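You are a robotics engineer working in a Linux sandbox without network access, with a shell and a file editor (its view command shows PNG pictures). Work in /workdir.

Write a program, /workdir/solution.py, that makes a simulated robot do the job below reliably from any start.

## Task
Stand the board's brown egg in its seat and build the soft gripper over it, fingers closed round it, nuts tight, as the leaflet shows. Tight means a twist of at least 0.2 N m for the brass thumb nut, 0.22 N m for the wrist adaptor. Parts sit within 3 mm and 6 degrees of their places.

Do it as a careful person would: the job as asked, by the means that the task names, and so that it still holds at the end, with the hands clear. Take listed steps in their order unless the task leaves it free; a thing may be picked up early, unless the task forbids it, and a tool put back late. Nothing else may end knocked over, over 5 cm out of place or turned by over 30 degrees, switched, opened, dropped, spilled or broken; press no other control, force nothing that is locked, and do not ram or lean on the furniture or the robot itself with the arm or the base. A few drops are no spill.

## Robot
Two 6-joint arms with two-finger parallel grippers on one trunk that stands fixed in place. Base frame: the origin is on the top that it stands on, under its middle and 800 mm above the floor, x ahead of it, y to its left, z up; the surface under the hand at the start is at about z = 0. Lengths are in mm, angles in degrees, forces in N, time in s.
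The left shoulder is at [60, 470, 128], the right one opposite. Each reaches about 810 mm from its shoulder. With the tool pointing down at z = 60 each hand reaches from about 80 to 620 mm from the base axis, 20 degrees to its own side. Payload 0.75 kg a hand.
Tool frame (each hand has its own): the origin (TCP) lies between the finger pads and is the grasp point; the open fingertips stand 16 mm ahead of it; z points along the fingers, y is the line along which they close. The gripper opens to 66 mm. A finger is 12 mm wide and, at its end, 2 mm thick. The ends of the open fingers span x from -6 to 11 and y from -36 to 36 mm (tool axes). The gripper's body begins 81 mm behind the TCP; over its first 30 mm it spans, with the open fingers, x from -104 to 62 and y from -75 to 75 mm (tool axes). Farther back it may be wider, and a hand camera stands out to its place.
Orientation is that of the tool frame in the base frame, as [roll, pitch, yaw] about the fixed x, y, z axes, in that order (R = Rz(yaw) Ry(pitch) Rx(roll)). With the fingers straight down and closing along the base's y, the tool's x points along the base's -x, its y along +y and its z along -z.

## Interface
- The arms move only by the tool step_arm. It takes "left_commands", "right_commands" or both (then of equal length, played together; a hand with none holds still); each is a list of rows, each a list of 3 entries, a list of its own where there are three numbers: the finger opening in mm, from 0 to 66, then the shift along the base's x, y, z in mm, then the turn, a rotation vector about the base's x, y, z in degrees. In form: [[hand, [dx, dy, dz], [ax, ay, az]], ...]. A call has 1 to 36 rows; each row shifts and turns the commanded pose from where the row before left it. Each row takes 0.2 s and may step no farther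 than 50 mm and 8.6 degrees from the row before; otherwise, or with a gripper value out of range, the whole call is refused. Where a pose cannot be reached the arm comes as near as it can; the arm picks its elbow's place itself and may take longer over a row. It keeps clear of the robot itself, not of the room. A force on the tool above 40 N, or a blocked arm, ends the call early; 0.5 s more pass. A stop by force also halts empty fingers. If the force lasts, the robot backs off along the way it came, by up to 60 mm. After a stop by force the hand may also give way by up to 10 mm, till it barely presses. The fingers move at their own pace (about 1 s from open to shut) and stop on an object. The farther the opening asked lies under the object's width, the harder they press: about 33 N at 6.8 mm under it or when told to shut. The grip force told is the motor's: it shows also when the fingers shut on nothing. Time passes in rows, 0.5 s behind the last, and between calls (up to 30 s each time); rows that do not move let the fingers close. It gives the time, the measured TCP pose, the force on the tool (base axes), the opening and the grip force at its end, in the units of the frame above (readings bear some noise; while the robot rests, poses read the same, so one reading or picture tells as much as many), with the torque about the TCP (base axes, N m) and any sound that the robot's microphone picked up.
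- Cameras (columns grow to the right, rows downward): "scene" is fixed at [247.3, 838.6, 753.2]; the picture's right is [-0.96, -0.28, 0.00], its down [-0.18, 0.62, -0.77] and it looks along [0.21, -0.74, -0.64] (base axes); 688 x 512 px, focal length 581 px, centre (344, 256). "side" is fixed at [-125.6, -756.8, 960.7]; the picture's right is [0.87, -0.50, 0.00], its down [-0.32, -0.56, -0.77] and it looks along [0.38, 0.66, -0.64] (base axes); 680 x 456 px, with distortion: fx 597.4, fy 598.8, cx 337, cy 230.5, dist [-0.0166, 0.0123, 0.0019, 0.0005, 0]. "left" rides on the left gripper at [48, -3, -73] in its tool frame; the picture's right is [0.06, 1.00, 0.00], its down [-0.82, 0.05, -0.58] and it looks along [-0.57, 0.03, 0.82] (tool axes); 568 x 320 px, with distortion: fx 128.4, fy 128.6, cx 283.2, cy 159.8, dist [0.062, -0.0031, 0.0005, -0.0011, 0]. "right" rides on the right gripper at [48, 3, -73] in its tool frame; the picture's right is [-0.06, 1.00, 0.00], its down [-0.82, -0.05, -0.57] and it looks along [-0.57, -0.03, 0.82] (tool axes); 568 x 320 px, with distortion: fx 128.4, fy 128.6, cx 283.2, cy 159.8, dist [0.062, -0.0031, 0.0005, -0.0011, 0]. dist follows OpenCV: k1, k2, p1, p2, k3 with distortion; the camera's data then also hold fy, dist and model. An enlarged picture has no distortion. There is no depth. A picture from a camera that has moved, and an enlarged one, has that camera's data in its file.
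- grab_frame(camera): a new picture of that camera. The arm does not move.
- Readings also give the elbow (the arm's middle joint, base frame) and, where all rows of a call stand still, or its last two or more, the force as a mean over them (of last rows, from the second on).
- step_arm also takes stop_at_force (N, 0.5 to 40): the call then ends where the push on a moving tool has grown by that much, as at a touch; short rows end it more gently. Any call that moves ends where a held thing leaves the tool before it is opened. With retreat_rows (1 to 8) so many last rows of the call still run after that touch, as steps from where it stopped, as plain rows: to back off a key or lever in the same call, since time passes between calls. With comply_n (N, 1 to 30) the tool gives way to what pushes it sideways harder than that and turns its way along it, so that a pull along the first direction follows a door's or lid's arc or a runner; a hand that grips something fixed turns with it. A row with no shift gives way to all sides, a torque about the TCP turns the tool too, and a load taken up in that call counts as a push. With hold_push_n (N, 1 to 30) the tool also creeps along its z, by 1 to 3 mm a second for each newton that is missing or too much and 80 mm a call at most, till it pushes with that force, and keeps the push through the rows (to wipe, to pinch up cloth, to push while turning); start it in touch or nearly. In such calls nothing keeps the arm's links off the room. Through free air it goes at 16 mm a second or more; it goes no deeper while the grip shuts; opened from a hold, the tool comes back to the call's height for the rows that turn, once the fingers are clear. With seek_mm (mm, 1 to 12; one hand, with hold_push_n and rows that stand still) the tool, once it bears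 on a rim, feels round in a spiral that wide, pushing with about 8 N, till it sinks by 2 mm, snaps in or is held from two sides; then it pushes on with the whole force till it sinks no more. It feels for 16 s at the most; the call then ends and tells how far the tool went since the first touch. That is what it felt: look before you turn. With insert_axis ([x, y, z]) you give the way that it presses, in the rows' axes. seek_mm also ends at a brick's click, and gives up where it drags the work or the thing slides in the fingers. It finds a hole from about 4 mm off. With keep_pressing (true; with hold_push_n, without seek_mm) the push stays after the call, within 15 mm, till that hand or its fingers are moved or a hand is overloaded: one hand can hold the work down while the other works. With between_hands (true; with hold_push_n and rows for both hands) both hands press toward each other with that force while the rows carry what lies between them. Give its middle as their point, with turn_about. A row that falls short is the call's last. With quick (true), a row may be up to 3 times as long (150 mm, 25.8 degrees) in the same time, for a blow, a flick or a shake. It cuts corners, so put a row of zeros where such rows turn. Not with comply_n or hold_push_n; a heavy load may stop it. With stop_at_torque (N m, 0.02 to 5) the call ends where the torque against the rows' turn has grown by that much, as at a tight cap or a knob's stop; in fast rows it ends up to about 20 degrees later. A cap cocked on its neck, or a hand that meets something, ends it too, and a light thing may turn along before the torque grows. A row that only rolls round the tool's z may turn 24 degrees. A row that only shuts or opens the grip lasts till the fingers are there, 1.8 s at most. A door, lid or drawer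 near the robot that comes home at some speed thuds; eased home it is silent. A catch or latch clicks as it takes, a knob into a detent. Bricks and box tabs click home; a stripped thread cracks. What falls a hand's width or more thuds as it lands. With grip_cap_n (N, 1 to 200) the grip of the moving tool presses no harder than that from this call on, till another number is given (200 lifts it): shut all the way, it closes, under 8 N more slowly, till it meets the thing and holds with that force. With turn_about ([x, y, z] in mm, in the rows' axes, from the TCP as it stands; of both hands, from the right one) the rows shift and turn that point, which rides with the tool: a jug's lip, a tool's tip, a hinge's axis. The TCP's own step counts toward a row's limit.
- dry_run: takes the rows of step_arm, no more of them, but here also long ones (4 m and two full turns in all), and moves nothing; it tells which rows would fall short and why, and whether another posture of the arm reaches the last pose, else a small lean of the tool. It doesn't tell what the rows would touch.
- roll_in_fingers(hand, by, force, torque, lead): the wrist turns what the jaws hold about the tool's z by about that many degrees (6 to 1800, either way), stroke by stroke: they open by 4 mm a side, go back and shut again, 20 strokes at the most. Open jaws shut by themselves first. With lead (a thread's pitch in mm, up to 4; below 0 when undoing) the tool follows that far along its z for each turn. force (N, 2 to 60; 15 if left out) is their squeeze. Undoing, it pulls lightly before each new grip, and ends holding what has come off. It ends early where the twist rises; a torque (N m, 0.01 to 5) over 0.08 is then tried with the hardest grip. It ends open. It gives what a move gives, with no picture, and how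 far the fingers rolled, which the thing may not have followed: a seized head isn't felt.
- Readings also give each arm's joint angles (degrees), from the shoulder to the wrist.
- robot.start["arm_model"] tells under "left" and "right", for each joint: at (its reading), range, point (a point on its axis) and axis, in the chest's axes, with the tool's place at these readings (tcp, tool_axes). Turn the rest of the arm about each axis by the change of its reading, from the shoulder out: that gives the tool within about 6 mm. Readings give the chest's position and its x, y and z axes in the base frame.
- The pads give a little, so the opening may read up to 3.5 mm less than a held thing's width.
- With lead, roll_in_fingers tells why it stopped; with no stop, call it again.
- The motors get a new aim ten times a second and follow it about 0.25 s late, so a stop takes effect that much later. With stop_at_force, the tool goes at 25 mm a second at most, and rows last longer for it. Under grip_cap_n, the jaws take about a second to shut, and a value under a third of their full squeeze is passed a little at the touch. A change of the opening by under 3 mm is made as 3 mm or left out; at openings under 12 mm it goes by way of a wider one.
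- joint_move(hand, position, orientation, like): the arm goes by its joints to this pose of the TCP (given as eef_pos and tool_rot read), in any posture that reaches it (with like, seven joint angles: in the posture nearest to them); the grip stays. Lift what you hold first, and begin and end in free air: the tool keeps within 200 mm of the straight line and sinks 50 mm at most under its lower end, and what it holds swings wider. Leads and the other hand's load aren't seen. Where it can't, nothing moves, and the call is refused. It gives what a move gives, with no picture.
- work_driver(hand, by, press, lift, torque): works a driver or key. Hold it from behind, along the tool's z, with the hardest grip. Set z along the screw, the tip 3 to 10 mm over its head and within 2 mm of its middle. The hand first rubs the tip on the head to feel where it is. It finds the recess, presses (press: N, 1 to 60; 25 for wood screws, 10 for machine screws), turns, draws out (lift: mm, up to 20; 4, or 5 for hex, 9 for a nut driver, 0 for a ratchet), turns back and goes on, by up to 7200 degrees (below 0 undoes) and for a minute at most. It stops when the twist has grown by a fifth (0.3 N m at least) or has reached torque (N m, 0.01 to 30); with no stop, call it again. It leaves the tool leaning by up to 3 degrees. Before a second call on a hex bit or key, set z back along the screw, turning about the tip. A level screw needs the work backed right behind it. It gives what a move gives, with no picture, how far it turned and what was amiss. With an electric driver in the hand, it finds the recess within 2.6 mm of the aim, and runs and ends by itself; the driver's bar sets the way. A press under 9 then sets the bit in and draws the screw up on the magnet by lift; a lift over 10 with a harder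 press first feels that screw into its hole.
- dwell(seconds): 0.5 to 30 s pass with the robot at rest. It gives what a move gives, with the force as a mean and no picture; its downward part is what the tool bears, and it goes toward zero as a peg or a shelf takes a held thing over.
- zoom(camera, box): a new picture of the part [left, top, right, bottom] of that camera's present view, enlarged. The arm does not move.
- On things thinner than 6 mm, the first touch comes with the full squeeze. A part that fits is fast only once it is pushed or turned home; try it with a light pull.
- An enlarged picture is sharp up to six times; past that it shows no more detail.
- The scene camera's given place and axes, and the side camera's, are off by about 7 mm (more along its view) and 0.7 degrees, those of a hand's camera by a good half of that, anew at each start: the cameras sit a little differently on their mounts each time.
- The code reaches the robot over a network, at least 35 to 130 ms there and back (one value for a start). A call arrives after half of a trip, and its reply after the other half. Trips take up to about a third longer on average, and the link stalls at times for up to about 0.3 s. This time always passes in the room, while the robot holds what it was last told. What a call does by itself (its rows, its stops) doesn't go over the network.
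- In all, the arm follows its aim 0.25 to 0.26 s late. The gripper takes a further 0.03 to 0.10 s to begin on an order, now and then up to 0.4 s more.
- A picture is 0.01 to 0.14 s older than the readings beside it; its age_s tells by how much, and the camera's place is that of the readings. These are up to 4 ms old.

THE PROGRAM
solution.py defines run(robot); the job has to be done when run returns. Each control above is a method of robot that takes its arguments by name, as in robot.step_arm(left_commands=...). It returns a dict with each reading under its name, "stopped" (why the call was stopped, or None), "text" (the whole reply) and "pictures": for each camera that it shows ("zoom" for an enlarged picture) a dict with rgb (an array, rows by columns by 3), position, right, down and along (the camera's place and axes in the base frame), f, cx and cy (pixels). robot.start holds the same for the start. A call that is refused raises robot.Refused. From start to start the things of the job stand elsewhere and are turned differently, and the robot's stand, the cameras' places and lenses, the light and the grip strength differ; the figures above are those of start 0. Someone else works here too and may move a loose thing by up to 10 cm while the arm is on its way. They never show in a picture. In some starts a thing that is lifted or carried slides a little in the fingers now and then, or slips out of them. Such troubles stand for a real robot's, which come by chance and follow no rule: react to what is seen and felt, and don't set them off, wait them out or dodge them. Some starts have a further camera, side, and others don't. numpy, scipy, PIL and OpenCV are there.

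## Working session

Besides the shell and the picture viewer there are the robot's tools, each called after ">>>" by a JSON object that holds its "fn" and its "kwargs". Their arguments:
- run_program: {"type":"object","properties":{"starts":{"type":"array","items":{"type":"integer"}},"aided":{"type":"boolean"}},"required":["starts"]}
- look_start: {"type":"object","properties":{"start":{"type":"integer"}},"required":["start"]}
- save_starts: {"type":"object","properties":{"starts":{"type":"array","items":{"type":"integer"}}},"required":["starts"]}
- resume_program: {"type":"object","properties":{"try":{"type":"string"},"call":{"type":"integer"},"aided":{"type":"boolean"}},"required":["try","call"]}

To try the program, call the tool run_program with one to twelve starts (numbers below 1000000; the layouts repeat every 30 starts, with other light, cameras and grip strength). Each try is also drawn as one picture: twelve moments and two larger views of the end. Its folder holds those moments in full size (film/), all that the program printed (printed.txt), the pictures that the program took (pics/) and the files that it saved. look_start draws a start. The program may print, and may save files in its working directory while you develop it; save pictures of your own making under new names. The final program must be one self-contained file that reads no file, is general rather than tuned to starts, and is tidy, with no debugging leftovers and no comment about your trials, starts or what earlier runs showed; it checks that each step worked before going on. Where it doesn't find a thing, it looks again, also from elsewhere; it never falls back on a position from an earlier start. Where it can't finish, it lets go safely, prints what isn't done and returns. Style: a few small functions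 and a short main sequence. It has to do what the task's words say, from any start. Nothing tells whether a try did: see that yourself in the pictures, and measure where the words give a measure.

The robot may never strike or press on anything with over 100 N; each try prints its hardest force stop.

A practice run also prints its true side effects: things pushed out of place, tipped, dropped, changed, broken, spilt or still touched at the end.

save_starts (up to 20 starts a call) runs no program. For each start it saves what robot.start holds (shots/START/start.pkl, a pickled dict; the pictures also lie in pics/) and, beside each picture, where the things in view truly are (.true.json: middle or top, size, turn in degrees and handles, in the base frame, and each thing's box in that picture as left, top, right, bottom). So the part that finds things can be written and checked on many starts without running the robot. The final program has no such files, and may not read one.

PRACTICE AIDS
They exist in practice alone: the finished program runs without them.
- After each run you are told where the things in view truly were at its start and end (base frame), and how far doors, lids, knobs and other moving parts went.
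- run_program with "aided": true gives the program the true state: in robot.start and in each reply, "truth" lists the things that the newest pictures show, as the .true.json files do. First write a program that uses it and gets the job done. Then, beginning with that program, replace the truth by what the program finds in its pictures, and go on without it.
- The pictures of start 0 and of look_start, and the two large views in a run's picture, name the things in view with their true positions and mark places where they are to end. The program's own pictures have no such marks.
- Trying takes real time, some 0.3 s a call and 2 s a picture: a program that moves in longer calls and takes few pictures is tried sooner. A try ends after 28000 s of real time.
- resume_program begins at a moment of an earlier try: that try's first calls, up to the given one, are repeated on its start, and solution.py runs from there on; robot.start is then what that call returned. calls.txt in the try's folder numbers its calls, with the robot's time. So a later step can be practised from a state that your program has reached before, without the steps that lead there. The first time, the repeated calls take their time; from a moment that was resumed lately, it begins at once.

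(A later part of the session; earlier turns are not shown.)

```bash
cd /workdir; cat src/g_cell.py src/f_space.py
```

```text
# -------------------------------------------------------------------------------------------- work cell

BOARD_TOP = 23
PARKED = np.array([-8, -30, 95, 0, 95, 0.])
GAZE = pose((0, -6, 0), (48, 0, -73))
NUDGED, PUSHED, MOVED = (0, 3), (0, 4, 20), (0, 4, 20, 70)


class Camera(Thing):
    """A camera, fixed in the room or riding on an arm."""

    def __init__(self, robot, name, arm=None):
        self.name, self.first = name, View(robot.start['pictures'][name])
        super().__init__(None, self.first.told if arm is None else inv(arm.reading) @ self.first.told, arm)
        self.mounts, self.colours = [self.local], []

    def board_colour(self):
        return np.median(np.vstack(self.colours or [self.first.rgb[::9, ::9].reshape(-1, 3)]), 0)

    def box(self, centre, radius):
        """The part of the picture that shows a ball, at most six times enlarged."""
        size, middle = self.first.size, move(inv(self.world()), centre)
        pixels = self.first.project(middle + radius * np.r_[np.eye(3), -np.eye(3)])
        half = size / 2 * np.clip((np.ptp(pixels, axis=0) / size).max(), 1 / 6, 1)
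        middle = np.clip((pixels.min(0) + pixels.max(0)) / 2, half, size - half)
        return np.r_[middle - half, middle + half].round(1).tolist()


class Cell:
    """The robot with all that it knows of the things about it. It can look and move."""

    def __init__(self, robot):
        self.robot, self.belief, self.parts, self.refuted, self.begun = robot, Belief(), [], [], False
        self.arms = [Arm(robot, name) for name in ('left', 'right')]
        self.fixed = [Camera(robot, name) for name in robot.start['pictures'] if name not in ('left', 'right')]
        for camera in self.fixed:
            self.belief.reset(camera, spread([8, 8, 12], [.8] * 3))
        for arm in self.arms:
            self.belief.reset(arm, spread([4] * 3, [.4, .4, .1], [.8, .8, .8, 2.5, 2.5, 2.5], PLAY))
            arm.camera = self.belief.reset(Camera(robot, arm.name, arm), spread([3.5] * 3, [.3] * 3))
            arm.jaws = self.belief.reset(Thing(None, np.eye(4), arm), np.zeros((6, 6)))
        self.board = Thing(BOARD, np.eye(4), None, (.45, .45, .05, .01, .01, .08))
        self.mat = Thing(MAT, np.eye(4), self.board)
        self.stand = Thing(STAND, np.eye(4), self.board, (.5, .5, .03, .03, .03, .4))
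        self.station = Thing(STATION, np.eye(4), self.board)
        self.site, self.mishaps, self.drawn, self.chance = None, 0, False, np.random.default_rng(0)

    def things(self):
        return [self.board, self.stand, self.mat] + self.parts

    def support(self, point):
        """What a loose thing at this point lies on."""
        return self.board if within(BOARD_EDGE, move(inv(self.board.world()), point)) else self.mat

    def other(self, arm):
        return self.arms[arm is self.arms[0]]

    def whim(self, *shape):
        """Chance costs that grow with the setbacks, so that a step isn't tried the same way again."""
        return min(self.mishaps, 3) * self.chance.random(shape)

    def stamp(self, view, camera):
        """Gives a view the present beliefs about its camera and about what may block it."""
        view.camera, view.pose = camera, camera.world()
        view.robot = [(arm.jaws, *body) for arm in self.arms for body in arm.bodies()[:1 if arm is camera.parent else 4]]
        view.on_board = inv(self.board.world()) @ view.pose
        return self.refresh(view)

    def refresh(self, view):
        """Brings an older view up to date with the things known now."""
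        view.pose = self.board.world() @ view.on_board
        view.blockers = [(t, t.shape, t.world()) for t in self.things()] + view.robot + [(self, TRUNK, pose())]
        return view

    def snap(self, camera, centre=None, radius=None):
        """A new picture: the whole of it, or a ball enlarged."""
        if centre is None:
            view = View(self.robot.grab_frame(camera=camera.name)['pictures'][camera.name])
        else:
            view = View(self.robot.zoom(camera=camera.name, box=camera.box(centre, radius))['pictures']['zoom'])
        arm = camera.parent
        if arm is not None:
            camera.mounts.append(inv(arm.reading) @ view.told)
            mount = camera.mounts[0] @ untwist(np.median(twist(inv(camera.mounts[0]) @ camera.mounts), 0))
            arm.q = joint_angles(arm.shoulder, arm.side, view.told @ inv(mount))
            kept, play = np.exp(-arm.travel / 25), slice(arm.span.stop - 6, arm.span.stop)
            arm.errors[12:], arm.travel = arm.errors[12:] * kept, 0
            self.belief.cov[play] *= kept
            self.belief.cov[:, play] *= kept
            self.belief.cov[play, play] += spread(PLAY) * (1 - kept ** 2)
        return self.stamp(view, camera)

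    def observe(self, thing, view, least=.5, pushes=(0,)):
        """Looks for a thing where it is believed to be, then as if it had had ever larger pushes, and learns from it.

        Tells whether it was there, or None if the view hardly shows that place.
        """
        camera, before = self.stamp(view, view.camera).camera, self.belief.cov.copy()
        if thing.shape is STATION:
            view.blockers = view.blockers[3:]
        seen = view.marks(thing.shape, thing.world(), thing).weights.sum()
        for k, push in enumerate(push for push in pushes if seen > np.clip(5 * push, 8, 100)):
            self.belief.jolt(thing, push)
            doubt = self.belief.doubt(thing, camera)
            fit = track(thing.shape, thing.world(), doubt, view, thing)
            if fit.score - surprise(fit, doubt) / 300 > least + .03 * k and fit.seen > 8 and surprise(fit, doubt) < 40:
                self.belief.learn(thing, camera, fit)
                self.stamp(view, camera)
                return True
            self.belief.cov = before.copy()
        return None if seen <= max(8, .4 * view.marks(thing.shape, thing.world(), blocked=False).weights.sum()) else False

    def clearance(self, arm, opening=None, without=(), bodies=(), laden=True):
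        """A function that tells the free room of the arm and its load at given joint angles."""
        placed = [(t.shape, t.world()) for t in self.things() if t not in without and t is not arm.load]
        obstacles = Obstacles([*placed, *bodies, (SURROUNDINGS, self.mat.world()), (TRUNK, pose()), (SHOULDERS, pose())])
        return lambda q: obstacles.clearance(*arm.spheres(q, opening, laden))

    def airspace(self, arm):
        """Like clearance, with the other arm as well, and with the height over the loose things beside it."""
        near, low = self.clearance(arm, bodies=self.other(arm).bodies()), Obstacles([(CEILING, self.mat.world())])
        return lambda q: np.stack([near(q), low.clearance(*arm.spheres(q))], -1)

    def travel(self, arm, goal, space):
        """Takes the arm swiftly round all obstacles to these joint angles. Tells whether it got there."""
        for _ in range(3):
            route = None if arm.near(goal) else find_route(arm, goal, space, self.chance)
            if route is not None and arm.send(arm.paced(route, 200), rest=1):
                raise Setback(f'the {arm.name} arm met something')
        return arm.near(goal)

    def go(self, arm, goal):
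        """Takes the arm to these joint angles, with the other arm out of the way. It creeps through tight places."""
        if goal is not PARKED:
            self.go(self.other(arm), PARKED)
        if arm.near(goal):
            return
        space = self.airspace(arm)
        for need in ((9, -99), (20, 15)):
            arm.lead(pose(), arm.tool(escape(arm, arm.q, space, need, self.chance))[1:])
            end = escape(arm, goal, space, need, self.chance)[::-1]
            if self.travel(arm, end[0], space):
                way = inv(self.board.world()) @ arm.tool(end)
                if len(way) > 1:
                    self.bearings(self.snap(arm.camera))
                    arm.lead(pose(), self.board.world() @ way)
                return
        raise Setback(f'the {arm.name} arm has no free way')

    def delay(self, arm, q):
        """About the seconds that it takes to get there."""
        return effort(arm.q, q) + effort(self.other(arm).q, PARKED)

    def viewpoints(self, arm, target, distance, tilts):
        """Free joint angles from which the hand's camera sees a point."""
        looks = combine(spin(Z, np.arange(0, 360, 30)), spin(Y, 180. - np.array(tilts)))
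        looks = combine(looks, spin(Z, np.arange(0, 360, 45)))
        q = arm.joints(pose(at=target) @ looks @ along(Z, -distance) @ inv(GAZE))
        q = q[leeway(q) > 2]
        q = q[self.clearance(arm)(q) > 20]
        centres, radii = arm.spheres(q)
        return q[(centres[..., 2] - radii).min(1) > BOARD_TOP + 70]

    def hidden(self, points, eye, without=()):
        """Which of the points the things hide from an eye."""
        return np.any([t.shape.hides(move(inv(t.world()), points), move(inv(t.world()), eye))
                       for t in self.things() if t not in without], 0)

    def look(self, arm, centre, radius):
        """An enlarged picture from a hand's camera, whose place a whole picture has shown."""
        self.bearings(self.snap(arm.camera))
        return self.snap(arm.camera, centre, radius)

    def examine(self, centre, radius, earlier=(), without=(), tilts=(10, 25, 40)):
        """A close picture of a ball, from another side than the earlier ones."""
        options, probes = [], centre + min(radius / 2, 8) * np.c_[arc(1, step=60), np.full(7, .5)]
        for arm in self.arms:
            for q in self.viewpoints(arm, centre, 175 + radius, tilts):
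                eye = (arm.tool(q) @ GAZE)[:3, 3]
                apart = min([50] + [angle(eye - centre, view.pose[:3, 3] - centre) for view in earlier])
                cost = self.delay(arm, q) + max(25 - apart, 0) - apart / 6 - min(leeway(q), 15) / 8 + 2 * self.whim()
                options.append((cost, arm, q, eye))
        options = sorted(options, key=lambda option: option[0])
        if not options:
            raise Setback('no camera gets near enough')
        costs = []
        for cost, _, _, eye in options:
            if cost > min(costs, default=np.inf):
                break
            costs.append(cost + 25 * self.hidden(probes, eye, without).mean())
        _, arm, q, _ = options[np.argmin(costs)]
        self.go(arm, q)
        return self.look(arm, centre, radius)

    def find_station(self):
        """Finds board and stand in the first pictures, and the cameras' errors with them."""
        xs, ys, yaws = np.arange(200, 520, 6), np.arange(-330, 330, 6), np.arange(-12, 13, 3)
        places = np.stack(np.meshgrid(xs, ys, BOARD_TOP, indexing='ij'), -1)
        edges, votes = STATION.edges[::6], []
        edges = edges[edges[:, 8] >= 0]
        for turn in spin(Z, yaws):
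            points, tangents = places + move(turn, edges[:, :3]), move(turn, edges[:, 3:6])
            votes.append(0)
            for view in [camera.first for camera in self.fixed]:
                pixels = view.pixel(points)
                across = (view.pixel(points + tangents) - pixels)[..., ::-1] * (1, -1)
                votes[-1] += cv2.dilate(view.support(pixels, across, 3).mean(-1), np.ones((5, 5)))
        k, i, j = np.unravel_index(np.argmax([cv2.blur(v, (5, 5)) for v in votes]), np.shape(votes))
        self.board.local = pose(yaws[k] * Z, places[i, j, 0])
        self.belief.reset(self.board, spread(15, 15, .1, .02, .02, 2))
        self.belief.reset(self.stand, spread(1.5, 1.5, .1, .05, .05, .8))
        self.belief.reset(self.mat, spread(1, 1, .3, .02, .02, .1))
        self.belief.reset(self.station, np.zeros((6, 6)))
        for camera in self.fixed:
            self.observe(self.station, self.stamp(camera.first, camera), .6)
            self.sample_board(camera.first)
        for arm in self.arms:
            self.bearings(self.stamp(arm.camera.first, arm.camera))

    def bearings(self, view):
        """Learns from a whole picture of a hand's camera where that camera is."""
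        arm = view.camera.parent
        if arm.load is None:
            arm.jaws.shape = jaws_shape(round(arm.width, 1))
            self.observe(arm.jaws, view, .7)
        for thing in (self.board, self.mat) if self.begun else [self.station]:
            self.observe(thing, view, .64, (0,) if thing is self.mat else PUSHED)
        self.review(view)
        self.sample_board(view)

    def review(self, view, also=None, pushes=PUSHED):
        """Learns from a picture where the stand and the large parts on it are. Tells whether any was seen."""
        large = [part for part in self.parts if part.placed and part.shape in (PALM, MANIFOLD)]
        things = dict.fromkeys(large + [self.stand] * self.begun + [also] * (also is not None))
        return any([self.observe(thing, view, .6, pushes) for thing in things])

    def regain(self):
        """Finds board and stand again from the fixed cameras, wherever they have got to."""
        for camera in self.fixed:
            self.observe(self.board, self.snap(camera), .62, MOVED)
        found = [self.review(self.snap(camera, move(self.stand.world(), 100 * Z), 190), pushes=MOVED)
                 for camera in self.fixed]
        for camera in self.fixed:
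            self.observe(self.board, self.snap(camera), .62)
        return any(found)

    def sample_board(self, view):
        """Notes the board's colour in a picture. All tints are judged by it."""
        spots = move(self.board.world(), grid(rect(-105, 140, -290, 295), 20, 1))
        u, v = view.pixel(spots[view.shows(spots)]).astype(int).T
        if len(u) > 30 and len(view.camera.colours) < 12:
            view.camera.colours.append(view.rgb[v, u])

    def survey(self, spots):
        """Pictures from the hands' cameras that show each spot from two sides, as far as that can be."""
        views, options = [], []
        targets = np.unique((spots / (140, 170, 1000)).round(), axis=0) * (140, 170, 0) + BOARD_TOP * Z
        for arm in self.arms:
            for q in np.vstack([self.viewpoints(arm, target, 380, (10, 30)) for target in targets]):
                eye = arm.tool(q) @ GAZE
                x, y, z = move(inv(eye), spots).T
                shown = (abs(x) < .3 * z) & (abs(y) < .7 * z) & (z < 480)
                shown[shown] = ~self.hidden(spots[shown], eye[:3, 3], self.parts)
                options.append((arm, q, shown[:, None] * unit(eye[:3, 3] - spots)))
        rays, needs = np.array([option[2] for option in options]), np.ones((len(options), len(spots)))
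        while len(views) < 12:
            gains = (needs * rays.any(2)).sum(1)
            best = np.argmax(gains / [6 + self.delay(arm, q) for arm, q, _ in options])
            if gains[best] < .015 * len(spots):
                break
            arm, q, shown = options[best]
            self.go(arm, q)
            views.append(self.look(arm, move(arm.tool(q) @ GAZE, 380 * Z), 150))
            self.observe(self.board if self.begun else self.station, views[-1], .66)
            needs = np.where(shown.any(1), np.where(angle(rays, shown) > 20, needs - .6, needs * .2), needs).clip(0)
        return views


# ------------------------------------------------------------------------------------------- free space

FAR = 25.0
SURROUNDINGS = Shape().block(rect(-900, 900, -1200, 1200), -200, -23)
SURROUNDINGS = SURROUNDINGS.block(rect(-250, 300, 420, 1000), -30, 70).block(rect(420, 800, -500, 700), -30, 300)
SURROUNDINGS = SURROUNDINGS.block(rect(-150, 300, -900, -420), -30, 30).done()
CEILING = Shape().block(rect(-320, 320, -420, 420), -30, 48).done()
TRUNK = Shape(9).rod(60, 0, 70, 'black').rod(35, 70, 700, 'black')
TRUNK = TRUNK.rod(110, 0, 90, 'black', (60, 470)).rod(110, 0, 90, 'black', (60, -470)).done()
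SHOULDERS = Shape().block(arc(104, at=(60, 470)), 0, 200).block(arc(104, at=(60, -470)), 0, 200).done()


class Obstacles:
    """The convex solids of some placed shapes."""

    def __init__(self, bodies):
        self.solids = []
        for shape, T in bodies:
            for corners, faces in zip(shape.corners, shape.faces):
                corners = move(T, corners)
                self.solids.append((corners.min(0) - FAR, corners.max(0) + FAR, (faces @ inv(T)).astype('f')))

    def clearance(self, centres, radii):
        """The least gap of each set of spheres, up to FAR."""
        order = np.argsort((centres[..., 2] - radii).ravel())
        points, radii = centres.reshape(-1, 3)[order].astype('f'), np.resize(radii, order.shape)[order].astype('f')
        (x, y, z), gaps = points.T.copy(), np.full(len(points), FAR)
        bottoms = z - radii
        for low, high, planes in self.solids:
            k = np.searchsorted(bottoms, high[2])
            near = np.flatnonzero((abs(x[:k] - (low[0] + high[0]) / 2) < (high[0] - low[0]) / 2 + radii[:k])
                                  & (abs(y[:k] - (low[1] + high[1]) / 2) < (high[1] - low[1]) / 2 + radii[:k]))
            if len(near):
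                depth = (planes[:, :3] @ points[near].T + planes[:, 3:]).max(0)
                gaps[near] = np.minimum(gaps[near], depth - radii[near])
        gaps[order] = gaps.copy()
        return gaps.reshape(centres.shape[:-1]).min(-1, initial=FAR)


def effort(a, b):
    """About the seconds that an arm needs between two sets of joint angles."""
    return norm((a - b) / (25, 30, 40, 45, 40, 45), axis=-1)


def escape(arm, q, clearance, need, rng):
    """Joint angles in short steps from q into the open, each step to the roomiest pose nearby."""
    path, room = [q], clearance(q[None])[0]
    while len(path) < 20 and (room < need).any():
        steps = unit(rng.normal(size=(160, 2, 3))) * rng.uniform((5, 0), (11, 3.5), (160, 2))[..., None]
        tools = arm.tool(path[-1]) @ pivot(-60 * Z, untwist(steps.reshape(-1, 6)))
        q = arm.joints(tools)
        rooms = clearance(q)
        worth = 2 * np.minimum(rooms[:, 0], 4) + .5 * np.minimum(rooms[:, 0], 22) + .3 * tools[:, 2, 3]
        best = np.argmax(worth + 2 * np.minimum(leeway(q), 3) + 3 * np.minimum(q[:, 2] - 22, 0))
        path.append(q[best])
        room = rooms[best]


def find_route(arm, goal, clearance, rng, margin=18):
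    """Waypoints to the goal that keep clear by the margin, or by what the two ends allow. None if there are none.

    The clearance is twofold: from what is known to be there, and from the layer in which loose things lie.
    """
    ends = np.array([arm.q, goal])
    tools, spare = arm.tool(ends), np.minimum(clearance(ends), margin) - 1.5

    def free(a, b):
        q = np.linspace(a, b, int(effort(a, b) * 16) + 3)
        away = norm(arm.tool(q)[:, None, :3, 3] - tools[:, :3, 3], axis=-1, keepdims=True)
        return (clearance(q) >= np.minimum((spare + away * (.12, .45)).min(1), margin)).all()

    if free(*ends):
        return ends[1:]
    raised = arm.joints(np.r_[combine(along(Z, [40, 90, 160]), tools), combine(tools, along(Z, [-40, -90]))])
    for count in (60, 240):
        between = ends[0] + rng.uniform(-.1, 1.1, (count, 6)) * (ends[1] - ends[0])
        nodes = np.r_[raised, between + rng.normal((0, -12, -5, 0, 0, 0), (10, 14, 16, 15, 15, 15), (count, 6))]
        nodes = nodes[leeway(nodes) > 0]
        nodes = np.r_[ends, nodes[clearance(nodes).min(1) > 0]]
        costs, checked = effort(nodes[:, None], nodes) + .3, set()
        while len(checked) < 3 * count:
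            total, before = dijkstra(costs, indices=1, return_predecessors=True)
            if np.isinf(total[0]):
                break
            path = [0]
            while path[-1] != 1:
                path.append(before[path[-1]])
            for edge in zip(path, path[1:]):
                if edge not in checked and not free(*nodes[list(edge)]):
                    costs[edge] = costs[edge[::-1]] = np.inf
                checked.add(edge)
            if np.isfinite(costs[path[:-1], path[1:]]).all():
                return nodes[path[1:]]
```

```bash
cd /workdir; cat src/h_parts.py src/j_job.py
```

```text
# ------------------------------------------------------------------------------------------- loose parts

PINCH = np.array([4.1, 0, 15.25])
ANY_WAY = swing(Z, directions(48))
FACE_UP = combine(swing(Z, np.r_[[Z], np.c_[arc(.4, 0, 288, step=72), np.ones(5)]]), about(Z, np.arange(0, 120, 12)))
FALLEN = combine(combine(about(Z, np.arange(0, 360, 15)), about(Y, [75, 90, 105])), about(Z, [0, 90, 180, 270]))
HANGING = along(X, np.arange(-30, 11, 10)) @ pose(at=-FINGER.middle)
ASKEW = combine(about(Z, np.arange(0, 360, 7.5)), about(X, [0, -8, 8, -16, 16, -25, 25]))
ROUND, THREEFOLD, ALL_ROUND = about(Z, np.arange(0, 360, 15)), about(Z, [0, 120, 240]), np.arange(-180, 180, 10)


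def pinches(points, leans, depth=4, spins=(0,), cost=0):
    """Tool poses that close along y on these points, leaning from straight above, each with a cost."""
    tools, costs = [], []
    for rank, point in enumerate(points):
        for lean in leans:
            past = depth * max(abs(np.sin(np.radians(lean))), .25)
            tools.append(about(Z, spins) @ pose((0, 180 - lean, 0), point) @ pose(at=past * Z - PINCH))
            costs += [cost + .6 * rank] * len(spins)
    return [(np.vstack(tools), np.array(costs))]


def face_pinches(height):
    """Tool poses that close on the two ends of a round part, whose middle is at this height."""
    (tools, costs), = pinches(np.outer((0, 4, -4), X), [0], spins=(0, 180), cost=2)
    return [(along(Z, height) @ about(X, 90) @ tools, costs)]


def finger_pinches():
    """A finger is best held by its head, so that the hand's camera sees that from the side. The barb may do."""
    (tools, costs), = pinches([7 * Z, 10 * Z], range(-70, 71, 10), spins=(0, 90, 180, 270))
    costs = costs + (3 - angle((tools @ GAZE)[:, :3, 3], Z) / 15).clip(0)
    return [(tools, costs)] + pinches([27 * Z], range(-50, 51, 10), spins=range(0, 360, 15), cost=12)


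class Kind:
    """What parts of one kind look like, and how they can be held.

    They are spotted as patches of a tint. A token is what tells their two ends apart. A part that is less than
    caught mm from its place stays there when it is let go.
    """

    def __init__(self, name, shape, count, tint, patch, width, squeeze, grips, caught, symmetry=ROUND, poses=None,
                 token=None, soft=False):
        self.name, self.shape, self.count, self.tint, self.patch = name, shape, count, tint, patch
        self.width, self.squeeze, self.caught, self.symmetry = width, squeeze, caught, symmetry
        self.token, self.soft, self.round, self.gape, self.ajar = token, soft, len(symmetry) > 3, width + 11, width + 5
        self.grips, self.costs = map(np.concatenate, zip(*grips))
        self.waist, self.size = .46 * min(shape.points[:, 2].max(), 33), 30 if shape is FINGER else shape.radius
        self.poses = (ANY_WAY if self.round else FACE_UP) @ pose(at=-shape.middle) if poses is None else poses

    def doubt(self, shift, turn):
        return loose(self.shape.middle, shift, np.broadcast_to(turn, 3) * (1, 1, not self.round))

    def girth(self, grip):
        """The width on which a grip closes."""
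        if self.shape is not FINGER:
            return self.width if abs(grip[2, 1]) < .7 else np.ptp(self.shape.points[:, 2])
        return 8 if move(grip, PINCH)[2] > 16 else abs(grip[:2, 1]) @ (21.4, 27)


KINDS = {kind.name: kind for kind in [
    Kind('palm', PALM, 1, 'white', 32, 18, 200, pinches([19 * Z], range(-45, 46, 15), spins=range(0, 120, 15)), 10,
         THREEFOLD),
    Kind('manifold', MANIFOLD, 1, 'white', 22, 22, 200, pinches([(32, 0, 6), (32, 0, 8)], range(-40, 41, 10)), 7,
         THREEFOLD),
    Kind('egg', EGG, 2, 'shell', 24, 43, 15, pinches([26 * Z], [*ALL_ROUND, 75, 85], 5), 3, token=EGG),
    Kind('seat', SEAT, 1, 'black', 19, 36, 10, pinches(np.outer((20, 23, 16), Z), [*ALL_ROUND, 65, 75]), 5,
         token=SEAT_FOOT, soft=True),
    Kind('adaptor', ADAPTOR, 1, 'metal', 21, 42, 22, pinches(np.outer((13, 22), Z), ALL_ROUND), 9.5),
    Kind('coupling', COUPLING, 1, 'blue', 9, 16, 200, pinches(np.outer((19, 21), Z), ALL_ROUND, 3.5), 7),
    Kind('nut', NUT, 3, 'brass', 12, 25.5, 32, pinches(np.outer((10, 11.5, 8.5), Z), ALL_ROUND, 3.5) + face_pinches(7.5), 9.5),
    Kind('ring', RING, 3, 'blue', 8, 16, 3, pinches(np.outer((5, 6.5, 7.5), Z), ALL_ROUND, 3) + face_pinches(5), 11,
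         np.r_[ROUND, ROUND @ pivot(5 * Z, about(X, 180))], soft=True),
    Kind('finger', FINGER, 3, 'brass', 8, 27, 200, finger_pinches(), 14, pose()[None], FALLEN @ along(Z, -25),
         soft=True)]}


class Part(Thing):
    def __init__(self, cell, kind, T):
        super().__init__(kind.shape, T)
        self.kind, self.site, self.sure, self.hops, self.rescues = kind, None, False, 0, 0
        self.placed = False
        self.lay(cell, T, kind.doubt(3, 5))

    def lay(self, cell, T, doubt):
        """Counts the part among those that lie loose, at this pose."""
        self.parent = cell.support(move(T, self.shape.middle))
        self.local = inv(self.parent.world()) @ T
        cell.parts.append(cell.belief.reset(self, doubt))

    def centre(self):
        return move(self.world(), self.shape.middle)

    def drift(self, scale):
        """A held part may slide or turn between the fingers. A fitted one has only a little play."""
        if not isinstance(self.parent, Arm):
            return self.kind.doubt(*scale * np.array((.1, .1) if self.placed else (.8, 1.5)))
        keep = np.diag([1, 1, 1, 1, 1, not self.kind.round]) * scale
        return keep @ loose(inv(self.local) @ pose(at=PINCH), (1.2, .2, 1.2), (2, 4, 2)) @ keep


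def spots_near(cell, centre, reach, step):
    """Points on table, mat and board round a point, as far as things may lie."""
    spots = grid(rect(-320, 320, -420, 420), step)
    on_board = within(BOARD_EDGE, move(inv(cell.board.world()) @ cell.mat.world(), spots))
    spots[:, 2] = np.select([on_board, within(MAT_EDGE, spots)], [0, -8], -23)
    spots = move(cell.mat.world(), spots)
    return spots[norm((spots - centre)[:, :2], axis=1) < reach]


def proposals(kind, views, spots):
    """The places, best first, where the views show patches of a kind's tint and size."""
    centres = spots + min(kind.patch, kind.shape.middle[2]) * Z
    shown = [view.shows(spots + 14 * Z) for view in views]
    scores = sum(seen * view.patches(kind.tint, centres, kind.patch) for view, seen in zip(views, shown))
    scores = scores / (np.sum(shown, 0) + .4)
    while scores.max() > .1:
        best = centres[scores.argmax()]
        yield best
        scores[norm(centres - best, axis=1) < 1.8 * kind.patch] = 0


def best_views(views, centre, count=3):
    """The few views that show a point best, from different sides."""
    probes, chosen = centre + 6 * directions(9), []
    views = [(view, view.shows(probes).mean()) for view in views]
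    for _ in range(count):
        worth = [seen * scale_of([view], centre) ** .5 * min([40] + [
            angle(view.pose[:3, 3] - centre, other.pose[:3, 3] - centre) for other in chosen]) for view, seen in views]
        if max(worth) > .1:
            chosen.append(views[np.argmax(worth)][0])
    return chosen


def candidates(cell, kind, views, spots, count):
    """Fits of a kind in the likeliest places, best first. A finger may also hang anywhere along a rack's slot."""
    views, found = [cell.refresh(view) for view in views], []
    places = [(centre, kind.poses) for centre in islice(proposals(kind, views, spots), count)]
    for slot in move(cell.board.world(), np.c_[RACK_SLOTS, [130] * 3]) if kind.shape is FINGER else []:
        free = all(norm(part.centre() - slot) > 30 for part in cell.parts)
        if free and norm((spots - slot)[:, :2], axis=1).min() < 20:
            places.append((slot, frame(cell.board.world()[:3, :3], 0 * Z) @ HANGING))
    for centre, poses in places:
        chosen = best_views(views, centre)
        if chosen:
            found.append(identify(kind.shape, poses, centre, chosen))
    return sorted(found, key=lambda item: -item[0])


def search(cell, views, spots):
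    """Adds the parts that are still unaccounted for, as far as these views show them."""
    for kind in KINDS.values():
        missing = kind.count - sum(part.kind is kind for part in cell.parts)
        refuted, found = [place for other, place in cell.refuted if other is kind], []
        for evidence, fit, _ in candidates(cell, kind, views, spots, missing + 3 + len(refuted[-3:])) if missing > 0 else []:
            centre = move(fit.pose, kind.shape.middle)
            found.append((evidence * .4 ** sum(norm(centre - place) < 12 for place in refuted), centre, fit.pose))
        for evidence, centre, T in sorted(found, key=lambda item: -item[0]):
            apart = all(norm(centre - part.centre()) > .6 * (kind.patch + part.kind.patch) for part in cell.parts)
            if missing and evidence > .8 and apart:
                Part(cell, kind, T)
                missing -= 1


def end_for_end(kind, T):
    return T @ pivot(kind.shape.middle, about(X, 180))


def endwise(part, views):
    """How much better the views agree with a part as it is believed to lie than with the same part end for end."""
    kind, total = part.kind, 0
    if kind.token is None:
        return np.inf
    for view in views:
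        for sign, T in ((1, part.world()), (-1, end_for_end(kind, part.world()))):
            T = refine(kind.shape, T, kind.doubt(2, 2), [view], part).pose
            fit = refine(kind.token, T, kind.doubt(.3, .3), [view], part, (1.5, 1))
            total += sign * (fit.score - .5) * fit.seen
    return total


def strike_off(cell, part):
    cell.parts.remove(part)
    cell.refuted.append((part.kind, part.centre()))


def level(cell, part):
    """A round part that nearly stands on one of its ends does so exactly."""
    axis = part.local[:3, 2]
    if part.kind.round and abs(axis[2]) > .99 and part.centre()[2] < BOARD_TOP + part.shape.radius + 3:
        part.local = pivot(move(part.local, part.shape.middle), swing(axis, np.sign(axis[2]) * Z)) @ part.local
        cell.belief.reset(part, part.kind.doubt(1, .7))


def best_fit(cell, kind, views, centre, poses=()):
    """The best fit of a kind near a point, also in these likely poses, and how much it looks like that kind."""
    found = candidates(cell, kind, views, spots_near(cell, centre, 15 + kind.patch, 2), 2)
    found.append(identify(kind.shape, pose(at=-centre) @ poses if len(poses) else kind.poses, centre, views))
    return max(found, key=lambda item: item[0])[1:]


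def is_coupling(cell, ring, views):
    """The coupling's collar looks like a ring. Tells whether that is what was fitted, and lets the two swap if so."""
    kind, centre = KINDS['coupling'], move(ring.pose, RING.middle)
    fit, _ = best_fit(cell, kind, views, centre)
    merits = [(other.score - .5) * other.seen ** .5 for other in (fit, ring)]
    if merits[0] < merits[1] or norm(move(fit.pose, COUPLING.middle) - centre) > 14:
        return False
    for former in [part for part in cell.parts if part.kind is kind]:
        cell.parts.remove(former)
        Part(cell, KINDS['ring'], former.world() @ along(Z, 14.6))
    Part(cell, kind, fit.pose)
    return True


def confirm(cell, part):
    """Looks at a loose part closely from two sides, or more if its ends look alike. If it isn't there, it is struck off."""
    kind, T, centre, views = part.kind, part.world(), part.centre(), []
    strike_off(cell, part)
    for _ in range(2):
        views.append(cell.examine(centre, kind.size + 18, views))
    fit, likeness = best_fit(cell, kind, views, centre, np.array([T, end_for_end(kind, T)]))
    if kind.shape is RING and (is_coupling(cell, fit, views) or fit.score < .64) or fit.score < .52 or likeness < .3:
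        raise Setback(f'the {kind.name} is not where it was seen')
    cell.refuted.pop()
    part.lay(cell, fit.pose, kind.doubt(1.5, 2.5))
    while len(views) < 5 and abs(endwise(part, views)) < 8:
        views.append(cell.examine(centre, kind.size + 18, views, [part]))
    if endwise(part, views) < 0:
        part.local = end_for_end(kind, part.local)
    cell.observe(part, views[-1])
    level(cell, part)
    part.sure = True


# ----------------------------------------------------------------------------------------------- the job

TRIES = 12


def look_round(cell, centre, reach):
    """Surveys the ground round a point, and adds the parts found there."""
    search(cell, cell.survey(spots_near(cell, centre, reach, 30) + 8 * Z), spots_near(cell, centre, reach, 4))


def begin(cell):
    cell.find_station()
    for slot in RACK_SLOTS:
        finger = Part(cell, KINDS['finger'], cell.board.world() @ pose(at=(*slot, 122)))
        cell.belief.reset(finger, finger.kind.doubt((3, 3, .3), 5)).sure = True
    for arm in cell.arms:
        cell.go(arm, PARKED)
    look_round(cell, cell.board.world()[:3, 3], 400)
    cell.belief.adopt(cell.mat, None)
    cell.begun = True


def loose_parts(cell, kind):
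    """The parts of a kind that are still to be fitted. They are looked for if there are none, or if some are missed."""
    for centre, reach in [(place, 130) for other, place in cell.refuted if other is kind][-1:] + [
            (cell.board.world()[:3, 3], 520), (None, None)]:
        known = [part for part in cell.parts if part.kind is kind]
        parts = [part for part in known if not (part.placed or kind.shape is EGG and norm(part.local[:2, 3] - SPARE_EGG) < 35)]
        if parts and (len(known) >= kind.count or cell.mishaps % 2 == 0 or not reach):
            return parts
        if reach:
            look_round(cell, centre, reach)
    raise Setback(f'no {kind.name} is to be seen')


def choose(cell, kind, site):
    """The part to fit next: one that has got to the site already, or else the easiest. Setbacks call for a new look."""
    parts = loose_parts(cell, kind)
    parts = [part for part in parts if norm(site.gap(part)) < 30] or parts
    for part in parts:
        if cell.mishaps and not part.sure:
            confirm(cell, part)
    places = move(inv(cell.board.world()), np.array([part.centre() for part in parts]))
    if cell.mishaps % 2 and not cell.drawn and within(BEHIND_RACK, places).all():
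        draw_board(cell)
    part = easiest(cell, parts, site)[-1] if len(parts) > 1 else parts[0]
    if not part.sure:
        confirm(cell, part)
    return part


def assume_in(cell, part, site):
    """Takes a part to be on the line of its site, as far in as it was felt to go."""
    T = pose(at=-max(site.shortfall(part), 0) * site.axis()) @ site.world()[-1]
    part.parent, part.local, part.site, part.sure = site.base, inv(site.base.world()) @ T, site, False
    cell.belief.reset(part, part.kind.doubt(1.5, 2.5))


def close_views(cell, part, count):
    """Close pictures of a fitted part: from where the working hand stands, and then from ever other sides."""
    arm, views = max(cell.arms, key=lambda arm: effort(arm.q, PARKED)), []
    for _ in range(count):
        centre, radius = part.centre(), part.kind.size + 25
        views.append(cell.examine(centre, radius, views, [part]) if views else cell.look(arm, centre, radius))
        cell.review(views[-1], part.parent)
        yield views[-1]


def sits_right(cell, part):
    """Whether a part sits in its place, as seen from several sides if need be."""
    if part.shape is EGG:
        return not leans(cell, part, min(4.5 + cell.mishaps / 2, 7)) and part.sure
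    seen = []
    for k, view in enumerate(close_views(cell, part, 4)):
        if cell.observe(part, view, .57, NUDGED):
            seen.append(view)
            allowed = (1.2, 3) if k == 0 else (2, 4.5) if cell.mishaps < 2 else (2.7, 5.5)
            if np.less(part.site.misfit(part), allowed).all() and endwise(part, seen) > 5:
                return True
    part.sure = len(seen) > 1 and bool(endwise(part, seen) > 5)
    return False


def keep_home(cell, fingers):
    """Work on the barbs may drag a finger outward. Then it is pushed back to the end of its slot."""
    for finger in fingers:
        for _ in range(2):
            cell.belief.loosen(finger, spread(2, .3, .3, .5, .5, 1))
            for view in close_views(cell, finger, 3):
                if cell.observe(finger, view, .57) and cell.belief.doubt(finger, finger.parent)[0, 0] < .3:
                    break
            if finger.site.shortfall(finger) < 1.3 + cell.mishaps / 2:
                break
            poke(cell, finger)


def recover(cell):
    """Leaves both hands empty and clear after a setback, and finds board and stand again."""
    cell.regain()
    for arm in cell.arms:
        if arm.load is not None:
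            unload(cell, arm, cell.site)
        elif cell.clearance(arm)(arm.q) < 10:
            arm.set_jaws(max(arm.width + 8, arm.opening))
            arm.glide(pose(), arm.world(), backed(arm.world(), 20), 10)


def persist(cell, step, failure):
    """Tries a step till it works, and puts things in order after each setback."""
    for cell.mishaps in range(TRIES):
        try:
            if cell.mishaps:
                recover(cell)
            return step()
        except Exception as trouble:
            print(f'Once more: {trouble}.')
    raise Setback(failure)


def fit(cell, name, base, way, skill, finish=None, prepare=None):
    """Fits one part and checks it. Some parts are set on by the skill, and finished after letting go."""
    def attempt():
        if prepare:
            prepare()
        part = choose(cell, KINDS[name], site)
        if not (finish and site.holds(part)):
            arm, turned_site = fetch(cell, part, site)
            skill(cell, arm, turned_site)
            release(cell, arm, base)
        assume_in(cell, part, site)
        if finish:
            finish(cell, part, site)
        if not sits_right(cell, part):
            raise Setback(f'the {name} does not sit right')
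        part.placed = True
        return part

    site = cell.site = Site(base, way)
    return persist(cell, attempt, f'the {name} is not fitted')


def build(cell):
    stand, gently = cell.stand, partial(insert, forces=[2])
    fit(cell, 'seat', stand, along(Z, [25, 12]), insert)
    egg = fit(cell, 'egg', stand, along(Z, [38, 31.7]), nestle)
    palm = fit(cell, 'palm', stand, along(Z, [177, 152]), insert)
    for post in POSTS:
        fit(cell, 'nut', stand, pose(at=(*post, 0)) @ along(Z, [177, 160]), gently, screw)
    fingers = [fit(cell, 'finger', palm, way, slide) for way in SLOT_WAYS]
    for finger in fingers:
        fit(cell, 'ring', finger, along(Z, [38, 16]), insert)
    fit(cell, 'manifold', palm, about(Z, 60) @ along(Z, [61, 32.5]), partial(insert, forces=[4, 8]), tamp,
        lambda: keep_home(cell, fingers))
    adaptor = fit(cell, 'adaptor', palm, along(Z, [61, 44.5]), gently, screw)
    fit(cell, 'coupling', adaptor, along(Z, [48, 33]), partial(insert, forces=[7, 18, 24, 30]))
    persist(cell, lambda: right_egg(cell, egg), 'the egg is not upright')


def withdraw(cell):
    """Leaves the hands empty and parked, as far as that can be done."""
    for cell.mishaps in range(5):
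        try:
            if cell.mishaps or any(arm.load for arm in cell.arms):
                recover(cell)
            for arm in cell.arms:
                cell.go(arm, PARKED)
            return
        except Exception as trouble:
            print(f'Not parked yet: {trouble}.')


def run(robot):
    cell = Cell(robot)
    try:
        begin(cell)
        build(cell)
    except Setback as trouble:
        print(f'Not finished: {trouble}, and the leaflet\'s later steps are not done.')
    withdraw(cell)
```

```bash
cd /workdir; sed -n 1,345p src/i_handling.py
```

```text
# ---------------------------------------------------------------------------------------------- handling

RACK_WAY = pose(at=np.array([(-46, 0, 2), (0, 0, 2), (0, 0, 0)]))
SLOT_WAYS = about(Z, [60, -60, 180])[:, None] @ pose(at=np.array([(82, 0, 8.7), (69, 0, 8.7), (40, 0, 8.7)]))
STEP, SNUG, TIGHT, SHUT = 7.5, .22, .44, 4
BACKS, HEIGHTS = np.array([0, 8, 20, 35, 50, 75, 100, 130]), (0, .9, -.9, 0, 1.8, -1.8, 2.7)


class Site(namedtuple('Site', 'base way')):
    """A place for a part, as the last of a way of poses in the frame of a thing."""

    def world(self):
        return self.base.world() @ self.way

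    def axis(self):
        """The direction of the way's last stretch."""
        return unit(np.diff(self.world()[-2:, :3, 3], axis=0)[0])

    def tolerance(self):
        return np.r_[.4 + .8 * abs(self.axis() @ self.world()[-1, :3, :3]), 1.5, 1.5, 2]

    def matching(self, part):
        """The same site, turned as nearly like the part as its symmetry allows."""
        offsets = twist(inv(self.world()[-1] @ part.kind.symmetry) @ part.world())
        return Site(self.base, self.way @ part.kind.symmetry[norm(offsets[:, 3:], axis=1).argmin()])

    def gap(self, part):
        return move(self.matching(part).world()[-1], part.shape.middle) - part.centre()

    def shortfall(self, part):
        return self.gap(part) @ self.axis()

    def misfit(self, part):
        """How far a part is from this place, in mm and in degrees."""
        offset = inv(self.matching(part).world()[-1]) @ part.world()
        return norm(self.gap(part)), angle(offset[:3, 2], Z) if part.kind.round else norm(twist(offset)[3:])

    def holds(self, part):
        """Whether a part has gone so far in that it stays."""
        aside = norm(np.cross(self.gap(part), self.axis()))
        return -9 < self.shortfall(part) < part.kind.caught and aside < 4 and self.misfit(part)[1] < 20


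def backed(tools, distance):
    """Tool poses drawn back between the fingers' own line and straight up."""
    y, z = tools[..., :3, 1], tools[..., :3, 2]
    return frame(np.eye(3), np.multiply.outer(distance, unit(Z - y * y[..., 2:] - z))) @ tools


def standoffs(arm, tools, clearance, least, slack=0):
    """From how far back the tool poses are best approached, and at what cost. A cramped standoff costs more."""
    backs, costs, tight = np.zeros(len(tools)), np.full(len(tools), np.inf), np.zeros(len(tools))
    left = np.arange(len(tools))
    for back in BACKS:
        q = arm.joints(backed(tools[left], back))
        play = np.minimum(leeway(q), (HIGH[2] - q[:, 2]) / 5) + slack / 3
        left, play, room = left[play > 1], play[play > 1], clearance(q[play > 1]) + slack
        left, play, room = (values[room > .3 + .03 * back] for values in (left, play, room))
        tight[left] = np.maximum(tight[left], (2 + .1 * back) / (room + .5) + 8 / (play + 2))
        free = (room > 15) & (back >= least)
        cost = tight[left] + back / 100 + np.where(free, 0, 10 if back >= 20 else np.inf)
        backs[left[cost < costs[left]]] = back
        costs[left], left = np.minimum(costs[left], cost), left[~free]
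    return backs, costs


def reach(cell, arm, part, T, tools, opening, slack=0):
    """Standoffs and costs of these poses of the tool round the part, if that lay at T."""
    found, usable = np.full((2, len(tools)), np.inf), tools[:, 2, 2] < .3
    clearance = cell.clearance(arm, opening, [part], [(part.shape, T)], laden=False)
    found[:, usable] = standoffs(arm, tools[usable], clearance, 50, slack)
    return found


def way_costs(cell, arm, part, way, grips, opening, slack=0, turns=None):
    """The costs of turns and grips for a part that is led along a way of poses, and taken or let go at the last.

    A long level stretch at the end calls for a light touch, which an arm lacks along its own length.
    """
    held = combine(part.kind.symmetry if turns is None else turns, grips)
    costs = reach(cell, arm, part, way[-1], way[-1] @ held, opening, slack)[1]
    clearance, stretch = cell.clearance(arm, part.kind.width, [part], laden=False), np.ptp(way[-2:, :2, 3], axis=0)
    for T in way[:-1]:
        costs[np.isfinite(costs)] += .5 * standoffs(arm, T @ held[np.isfinite(costs)], clearance, 0, slack)[1]
    if norm(stretch) > 20:
        drag = arm.drag(arm.joints(way[-2] @ held), unit((way[-1] - way[-2])[:3, 3]))
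        costs += np.clip(5 * (drag - 5.7), 0, 30)
    return costs.reshape(-1, len(grips))


def slots(cell, finger):
    """The slots of rack and palm that are free for a finger. In the rack it may face either way."""
    sites = [Site(cell.board, RACK_WAY @ pose((0, 0, yaw), (x - yaw / 25, y, 122)))
             for x, y in RACK_SLOTS for yaw in (0, 180)]
    sites += [Site(palm, way) for palm in cell.parts if palm.shape is PALM and palm.placed for way in SLOT_WAYS]
    others = np.array([other.world()[:3, 3] for other in cell.parts if other is not finger])
    return [site for site in sites if norm(others - site.world()[-1, :3, 3], axis=1).min() > 25]


def board_sites(cell, part, turns):
    """Sites on free stretches of the board, for a part in any of these turns."""
    spots = move(cell.board.world(), grid(rect(-95, 130, -270, 280), 15, 9))
    others = np.vstack([move(t.world(), t.shape.points) for t in cell.things() if t is not part])
    room = norm(spots[:, None, :2] - others[others[:, 2] > BOARD_TOP + 3, :2], axis=2).min(1) - part.kind.size
    room[cell.hidden(spots, spots.mean(0) + 9000 * Z, [part])] = -1
    turns = turns @ pose(at=-part.shape.middle)
    turns = along(Z, BOARD_TOP - move(turns, part.kind.shape.points)[..., 2].min(1)) @ turns
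    worth, places = np.minimum(room, 60) - .03 * norm(spots - part.centre(), axis=1) - 99 * (room < 8), []
    while len(places) < len(turns) or len(places) < 5 * len(turns) and worth.max() > -30:
        best = spots[worth.argmax()]
        places += list(pose(at=best * (1, 1, 0)) @ turns)
        worth[norm(spots - best, axis=1) < 110] = -999
    return [Site(cell.board, inv(cell.board.world()) @ along(Z, [12, 0]) @ T) for T in places]


def resting_sites(cell, part):
    """Sites where a part would lie still, to be taken up anew."""
    if part.kind.shape is FINGER:
        return slots(cell, part)
    lying = about(Z, np.arange(0, 360, 45)) @ about(Y, 90)
    return board_sites(cell, part, np.r_[pose()[None], lying] if part.kind.round else about(Z, np.arange(0, 120, 20)))


def berth(cell, part, site):
    """Where a part is, or is on its way into: a given site, a slot, or None if it lies free."""
    for other in [site] + slots(cell, part) * (part.kind.shape is FINGER):
        way, (off, askew) = other.world()[:, :3, 3], other.misfit(part)
        if off < min(norm(way[0] - way[-1]) + 15, 30) and (other is site or askew < 90):
            return other


def way_in(cell, part, site):
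    """The poses that lead to where a part is, in its own frame. A finger that hangs askew is set straight."""
    other = berth(cell, part, site)
    if other is None:
        return pose()[None]
    way = other.world()[:, :3, 3]
    end = part.world() if other is site or other.misfit(part)[1] < 6 else other.world()[-1]
    return np.r_[inv(part.world()) @ pose(at=way[:-1] - way[-1]) @ end, [pose()]]


def plans(cell, part, site):
    """Ever more painstaking plans: the cost, the arm and grip to take a part with, and the site to take it to next.

    In the second it may be put down on the way. In the third the fingers may open less, and close on it askew.
    In the fourth they reach less far round it.
    """
    def costs(way, opening, turns):
        return np.array([way_costs(cell, arm, part, way, grips, opening, 0, turns) for arm in cell.arms])

    def taking(opening):
        """A part that is in its site already is set right there, in the grip in which it is taken."""
        staying = costs(site.matching(part).world(), kind.ajar, turns) if site.holds(part) else 0
        return np.maximum(costs(start, opening, turns), staying)

    def best():
        own = kind.costs + 2 * grips[:, 2, 2] + 5 + 2 * cell.whim(2, len(grips))
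        table = np.array([first.min(1)] + ends)
        hops = (table[:, None] + table + own).reshape(len(table), len(table), -1)
        total, after = dijkstra(hops.min(2), indices=1, return_predecessors=True)
        after = max(after[0], 1)
        side, k = divmod(hops[0, after].argmin(), len(grips))
        return total[0], cell.arms[side], turns[first[side, :, k].argmin()] @ grips[k], sites[after - 1], part

    kind, start, turns, grips = part.kind, part.world() @ way_in(cell, part, site), part.kind.symmetry, part.kind.grips
    first, sites, ends = taking(kind.gape), [site], [costs(site.world(), kind.ajar, turns).min(1)]
    yield best()
    sites += resting_sites(cell, part)
    ends += [costs(other.world(), kind.gape, turns[::1 + kind.round]).min(1) + 2 * part.hops for other in sites[1:]]
    yield best()
    turns = pivot(kind.waist * Z, ASKEW) if kind.round else turns
    for penalty in (0, 10):
        first = taking(kind.ajar) + 20 * norm(turns[:, 2:3, :2], axis=2) + penalty
        yield best()
        grips = pose(at=grips[:, :3, 2] * (-2.5, -2.5, 0)) @ grips


def easiest(cell, parts, site):
    """The plan for the part that is easiest to bring to a site."""
    options = []
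    for enough, more in zip((16, 19, 35, np.inf), zip(*[plans(cell, part, site) for part in parts])):
        options += more
        best = min(options, key=lambda option: option[0])
        if best[0] < enough:
            return best[1:]
    for part in parts:
        part.sure = False
    raise Setback(f'no hand gets at the {parts[0].kind.name}')


def opening_for(cell, arm, part, tool):
    """The fingers open well clear of a part if there is room for that."""
    roomy = cell.clearance(arm, part.kind.gape, [part], laden=False)(arm.joints(tool)) > .3
    return part.kind.gape if roomy else part.kind.ajar


def approach(cell, part, arm, grip, fast=False, opening=None):
    """Brings the open fingers round a part, at this pose of the tool in the part's frame. A loose part must show."""
    planned = part.world() @ grip
    opening = opening or opening_for(cell, arm, part, planned)
    back = reach(cell, arm, part, part.world(), planned[None], opening, 1)[0, 0] or 20
    arm.set_jaws(opening)
    cell.go(arm, arm.joints(backed(planned, back)))
    part.sure &= fast
    stops = [back] + [stop for stop in (45, 18) if stop < back - 15] + [0]
    for stop, after in zip(stops, stops[1:]):
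        view = cell.look(arm, part.centre(), part.kind.size + 14)
        if cell.observe(part, view, .53, NUDGED) is False and not fast:
            raise Setback(f'the {part.kind.name} is not where it was')
        if cell.clearance(arm, opening, [part])(arm.joints(part.world() @ grip)) < -3:
            raise Setback(f'there is no room round the {part.kind.name}')
        arm.glide(inv(grip), *backed(part.world() @ grip, [stop, after]) @ inv(grip))
    return back


def pinch(part, arm, grip, tolerance=(1, 1, 1, 2, 2, 2)):
    """Shuts the fingers on a part. Gives the lag of the joints before that."""
    with suppress(Setback):  # fingertips that touch the ground a little early do no harm
        arm.settle(inv(grip), part.world(), np.array(tolerance), 5)
    if norm(arm.error(pose(at=PINCH), part.world() @ grip @ pose(at=PINCH))[:3]) > 5:
        raise Setback(f'the hand does not get round the {part.kind.name}')
    lag, arm.girth = arm.lag, part.kind.girth(grip)
    arm.set_jaws(0, part.kind.squeeze)
    if not arm.gripping() or arm.width > arm.girth + 2 + part.kind.width * abs(grip[2, 1]):
        raise Setback(f'the fingers missed the {part.kind.name}')
    return lag


def pick(cell, part, arm, grip):
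    """Takes hold of a part. Tells how far to draw back with it."""
    part.rescues, back = 0, approach(cell, part, arm, grip)
    pinch(part, arm, grip)
    cell.belief.adopt(part, arm)
    askew = abs(grip[2, 1]) * norm(grip[:2, 1])
    part.local[1, 3] -= move(part.local, move(grip, PINCH))[1]
    arm.load, part.sure = cell.belief.reset(part, part.drift(1) + part.kind.doubt(0, 50 * askew)), True
    return back


def draw_out(cell, arm, site, back=40):
    """Takes the held part out of where it lies."""
    part, slot = arm.load, berth(cell, arm.load, site)
    if part.kind.shape is FINGER and slot and slot.base is not cell.board:
        return slide_out(cell, arm, slot)
    way = part.world() @ way_in(cell, part, site)[::-1]
    for start, goal in zip(way, way[1:]):
        arm.glide(part.local, start, goal, 8)
    arm.glide(pose(), arm.world(), backed(arm.world(), back), 20)
    check_load(cell, arm)


def check_load(cell, arm, view=None):
    """Sees how the held part lies in the fingers. Soft parts are squashed between them."""
    part, kind = arm.load, arm.load.kind
    if kind.soft:
        share = (arm.width + .3 + min(kind.squeeze / 33, 1)) / arm.girth
        part.shape = Squashed(kind.shape, part.local[1, :3], np.clip(share, .7, 1))
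    view = view or cell.snap(arm.camera, part.centre(), kind.size + 10)
    if not arm.gripping() or cell.observe(part, view, .5, (.2, 2, 5)) is False and part.sure:
        part.sure = False
        raise Setback(f'the {kind.name} has slipped')


def bring(cell, arm, site):
    """Carries the held part to the last stretch of a site's way. Gives the site, turned to suit the hand."""
    part, grip = arm.load, inv(arm.load.local)
    costs = way_costs(cell, arm, part, site.world(), grip[None], part.kind.ajar, slack=3)
    if np.isinf(costs.min()):
        raise Setback(f'the {part.kind.name} lies wrongly in the fingers')
    site = Site(site.base, site.way @ part.kind.symmetry[costs.argmin()])
    tool = site.world()[0] @ grip
    back = standoffs(arm, tool[None], cell.clearance(arm), 20 * (len(site.way) < 3), 3)[0][0]
    back = back or 60 * (len(site.way) < 3)
    cell.go(arm, arm.joints(backed(tool, back)))
    for k in range(2):
        cell.bearings(cell.snap(arm.camera))
        watch(cell, arm, site)
        way = site.world() @ inv(part.local)
        way = np.r_[backed(way[0], [back, 15, 0] if len(way) < 3 else [back, 0]), way[1:-1]] @ part.local
        arm.glide(part.local, *way[k:k + 2])
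    return site


def watch(cell, arm, site, camera=None):
    """Looks at the held part and at the place that it is to go to. Tells whether that place was seen."""
    part = arm.load
    ends = np.array([part.centre(), move(site.world()[-1], part.shape.middle)])
    view = cell.snap(camera or arm.camera, ends.mean(0), norm(ends[0] - ends[1]) / 2 + part.kind.size + 8)
    if camera is None:
        check_load(cell, arm, view)
        return cell.review(view, site.base)
    return cell.review(view, site.base) and cell.observe(part, view, .62, (0, .7))


def let_go(cell, arm, part):
    """Opens the fingers, and draws them back without brushing the part."""
    tool = arm.world()
    arm.set_jaws(opening_for(cell, arm, part, tool))
    arm.glide(pose(), tool, backed(tool, 6), 3.5)
    back = standoffs(arm, tool[None], cell.clearance(arm, without=[part]), 50, 3)[0][0] or 30
    arm.glide(pose(), *backed(tool, [6, back]), 15)


def release(cell, arm, parent):
    """Leaves the held part on a thing."""
    part, arm.load = arm.load, None
    part.shape, part.sure = part.kind.shape, False
    cell.belief.adopt(part, parent)
    cell.belief.jolt(part, 2)
    let_go(cell, arm, part)


def lower(cell, arm, site):
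    """Lets the held part down onto board or rack. A squashed finger must swell first, or it would fall through."""
    part, racked = arm.load, len(site.way) == len(RACK_WAY)
    goal = pose(at=2 * racked * Z) @ site.world()[-1]
    arm.glide(part.local, part.world(), pose(at=2 * Z) @ goal, 6)
    arm.settle(part.local, goal, np.array([1, 1 - racked / 2, .7, 2, 2, 2]), 3 + 3 * racked)
    if racked:
        arm.set_jaws(0, 4)


def put_down(cell, arm, site):
    """Leaves the held part at a resting site."""
    part, skill = arm.load, lower if site.base is cell.board else slide
    skill(cell, arm, bring(cell, arm, site))
    release(cell, arm, site.base)
    part.sure, part.hops = len(site.way) > 2, part.hops + 1


def fetch(cell, part, site):
    """Brings a part to a site, with as many changes of grip as that needs. Gives the arm, and the site as turned."""
    for _ in range(4):
        inside, (arm, grip, stop, _) = site.holds(part), easiest(cell, [part], site)
        back = pick(cell, part, arm, grip)
        if inside and stop is site:
            return arm, site.matching(part)
        draw_out(cell, arm, site, back)
        if stop is site:
            return arm, bring(cell, arm, site)
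        put_down(cell, arm, stop)
        if not part.sure:
            confirm(cell, part)
    raise Setback(f'the {part.kind.name} does not come into a useful grip')
```

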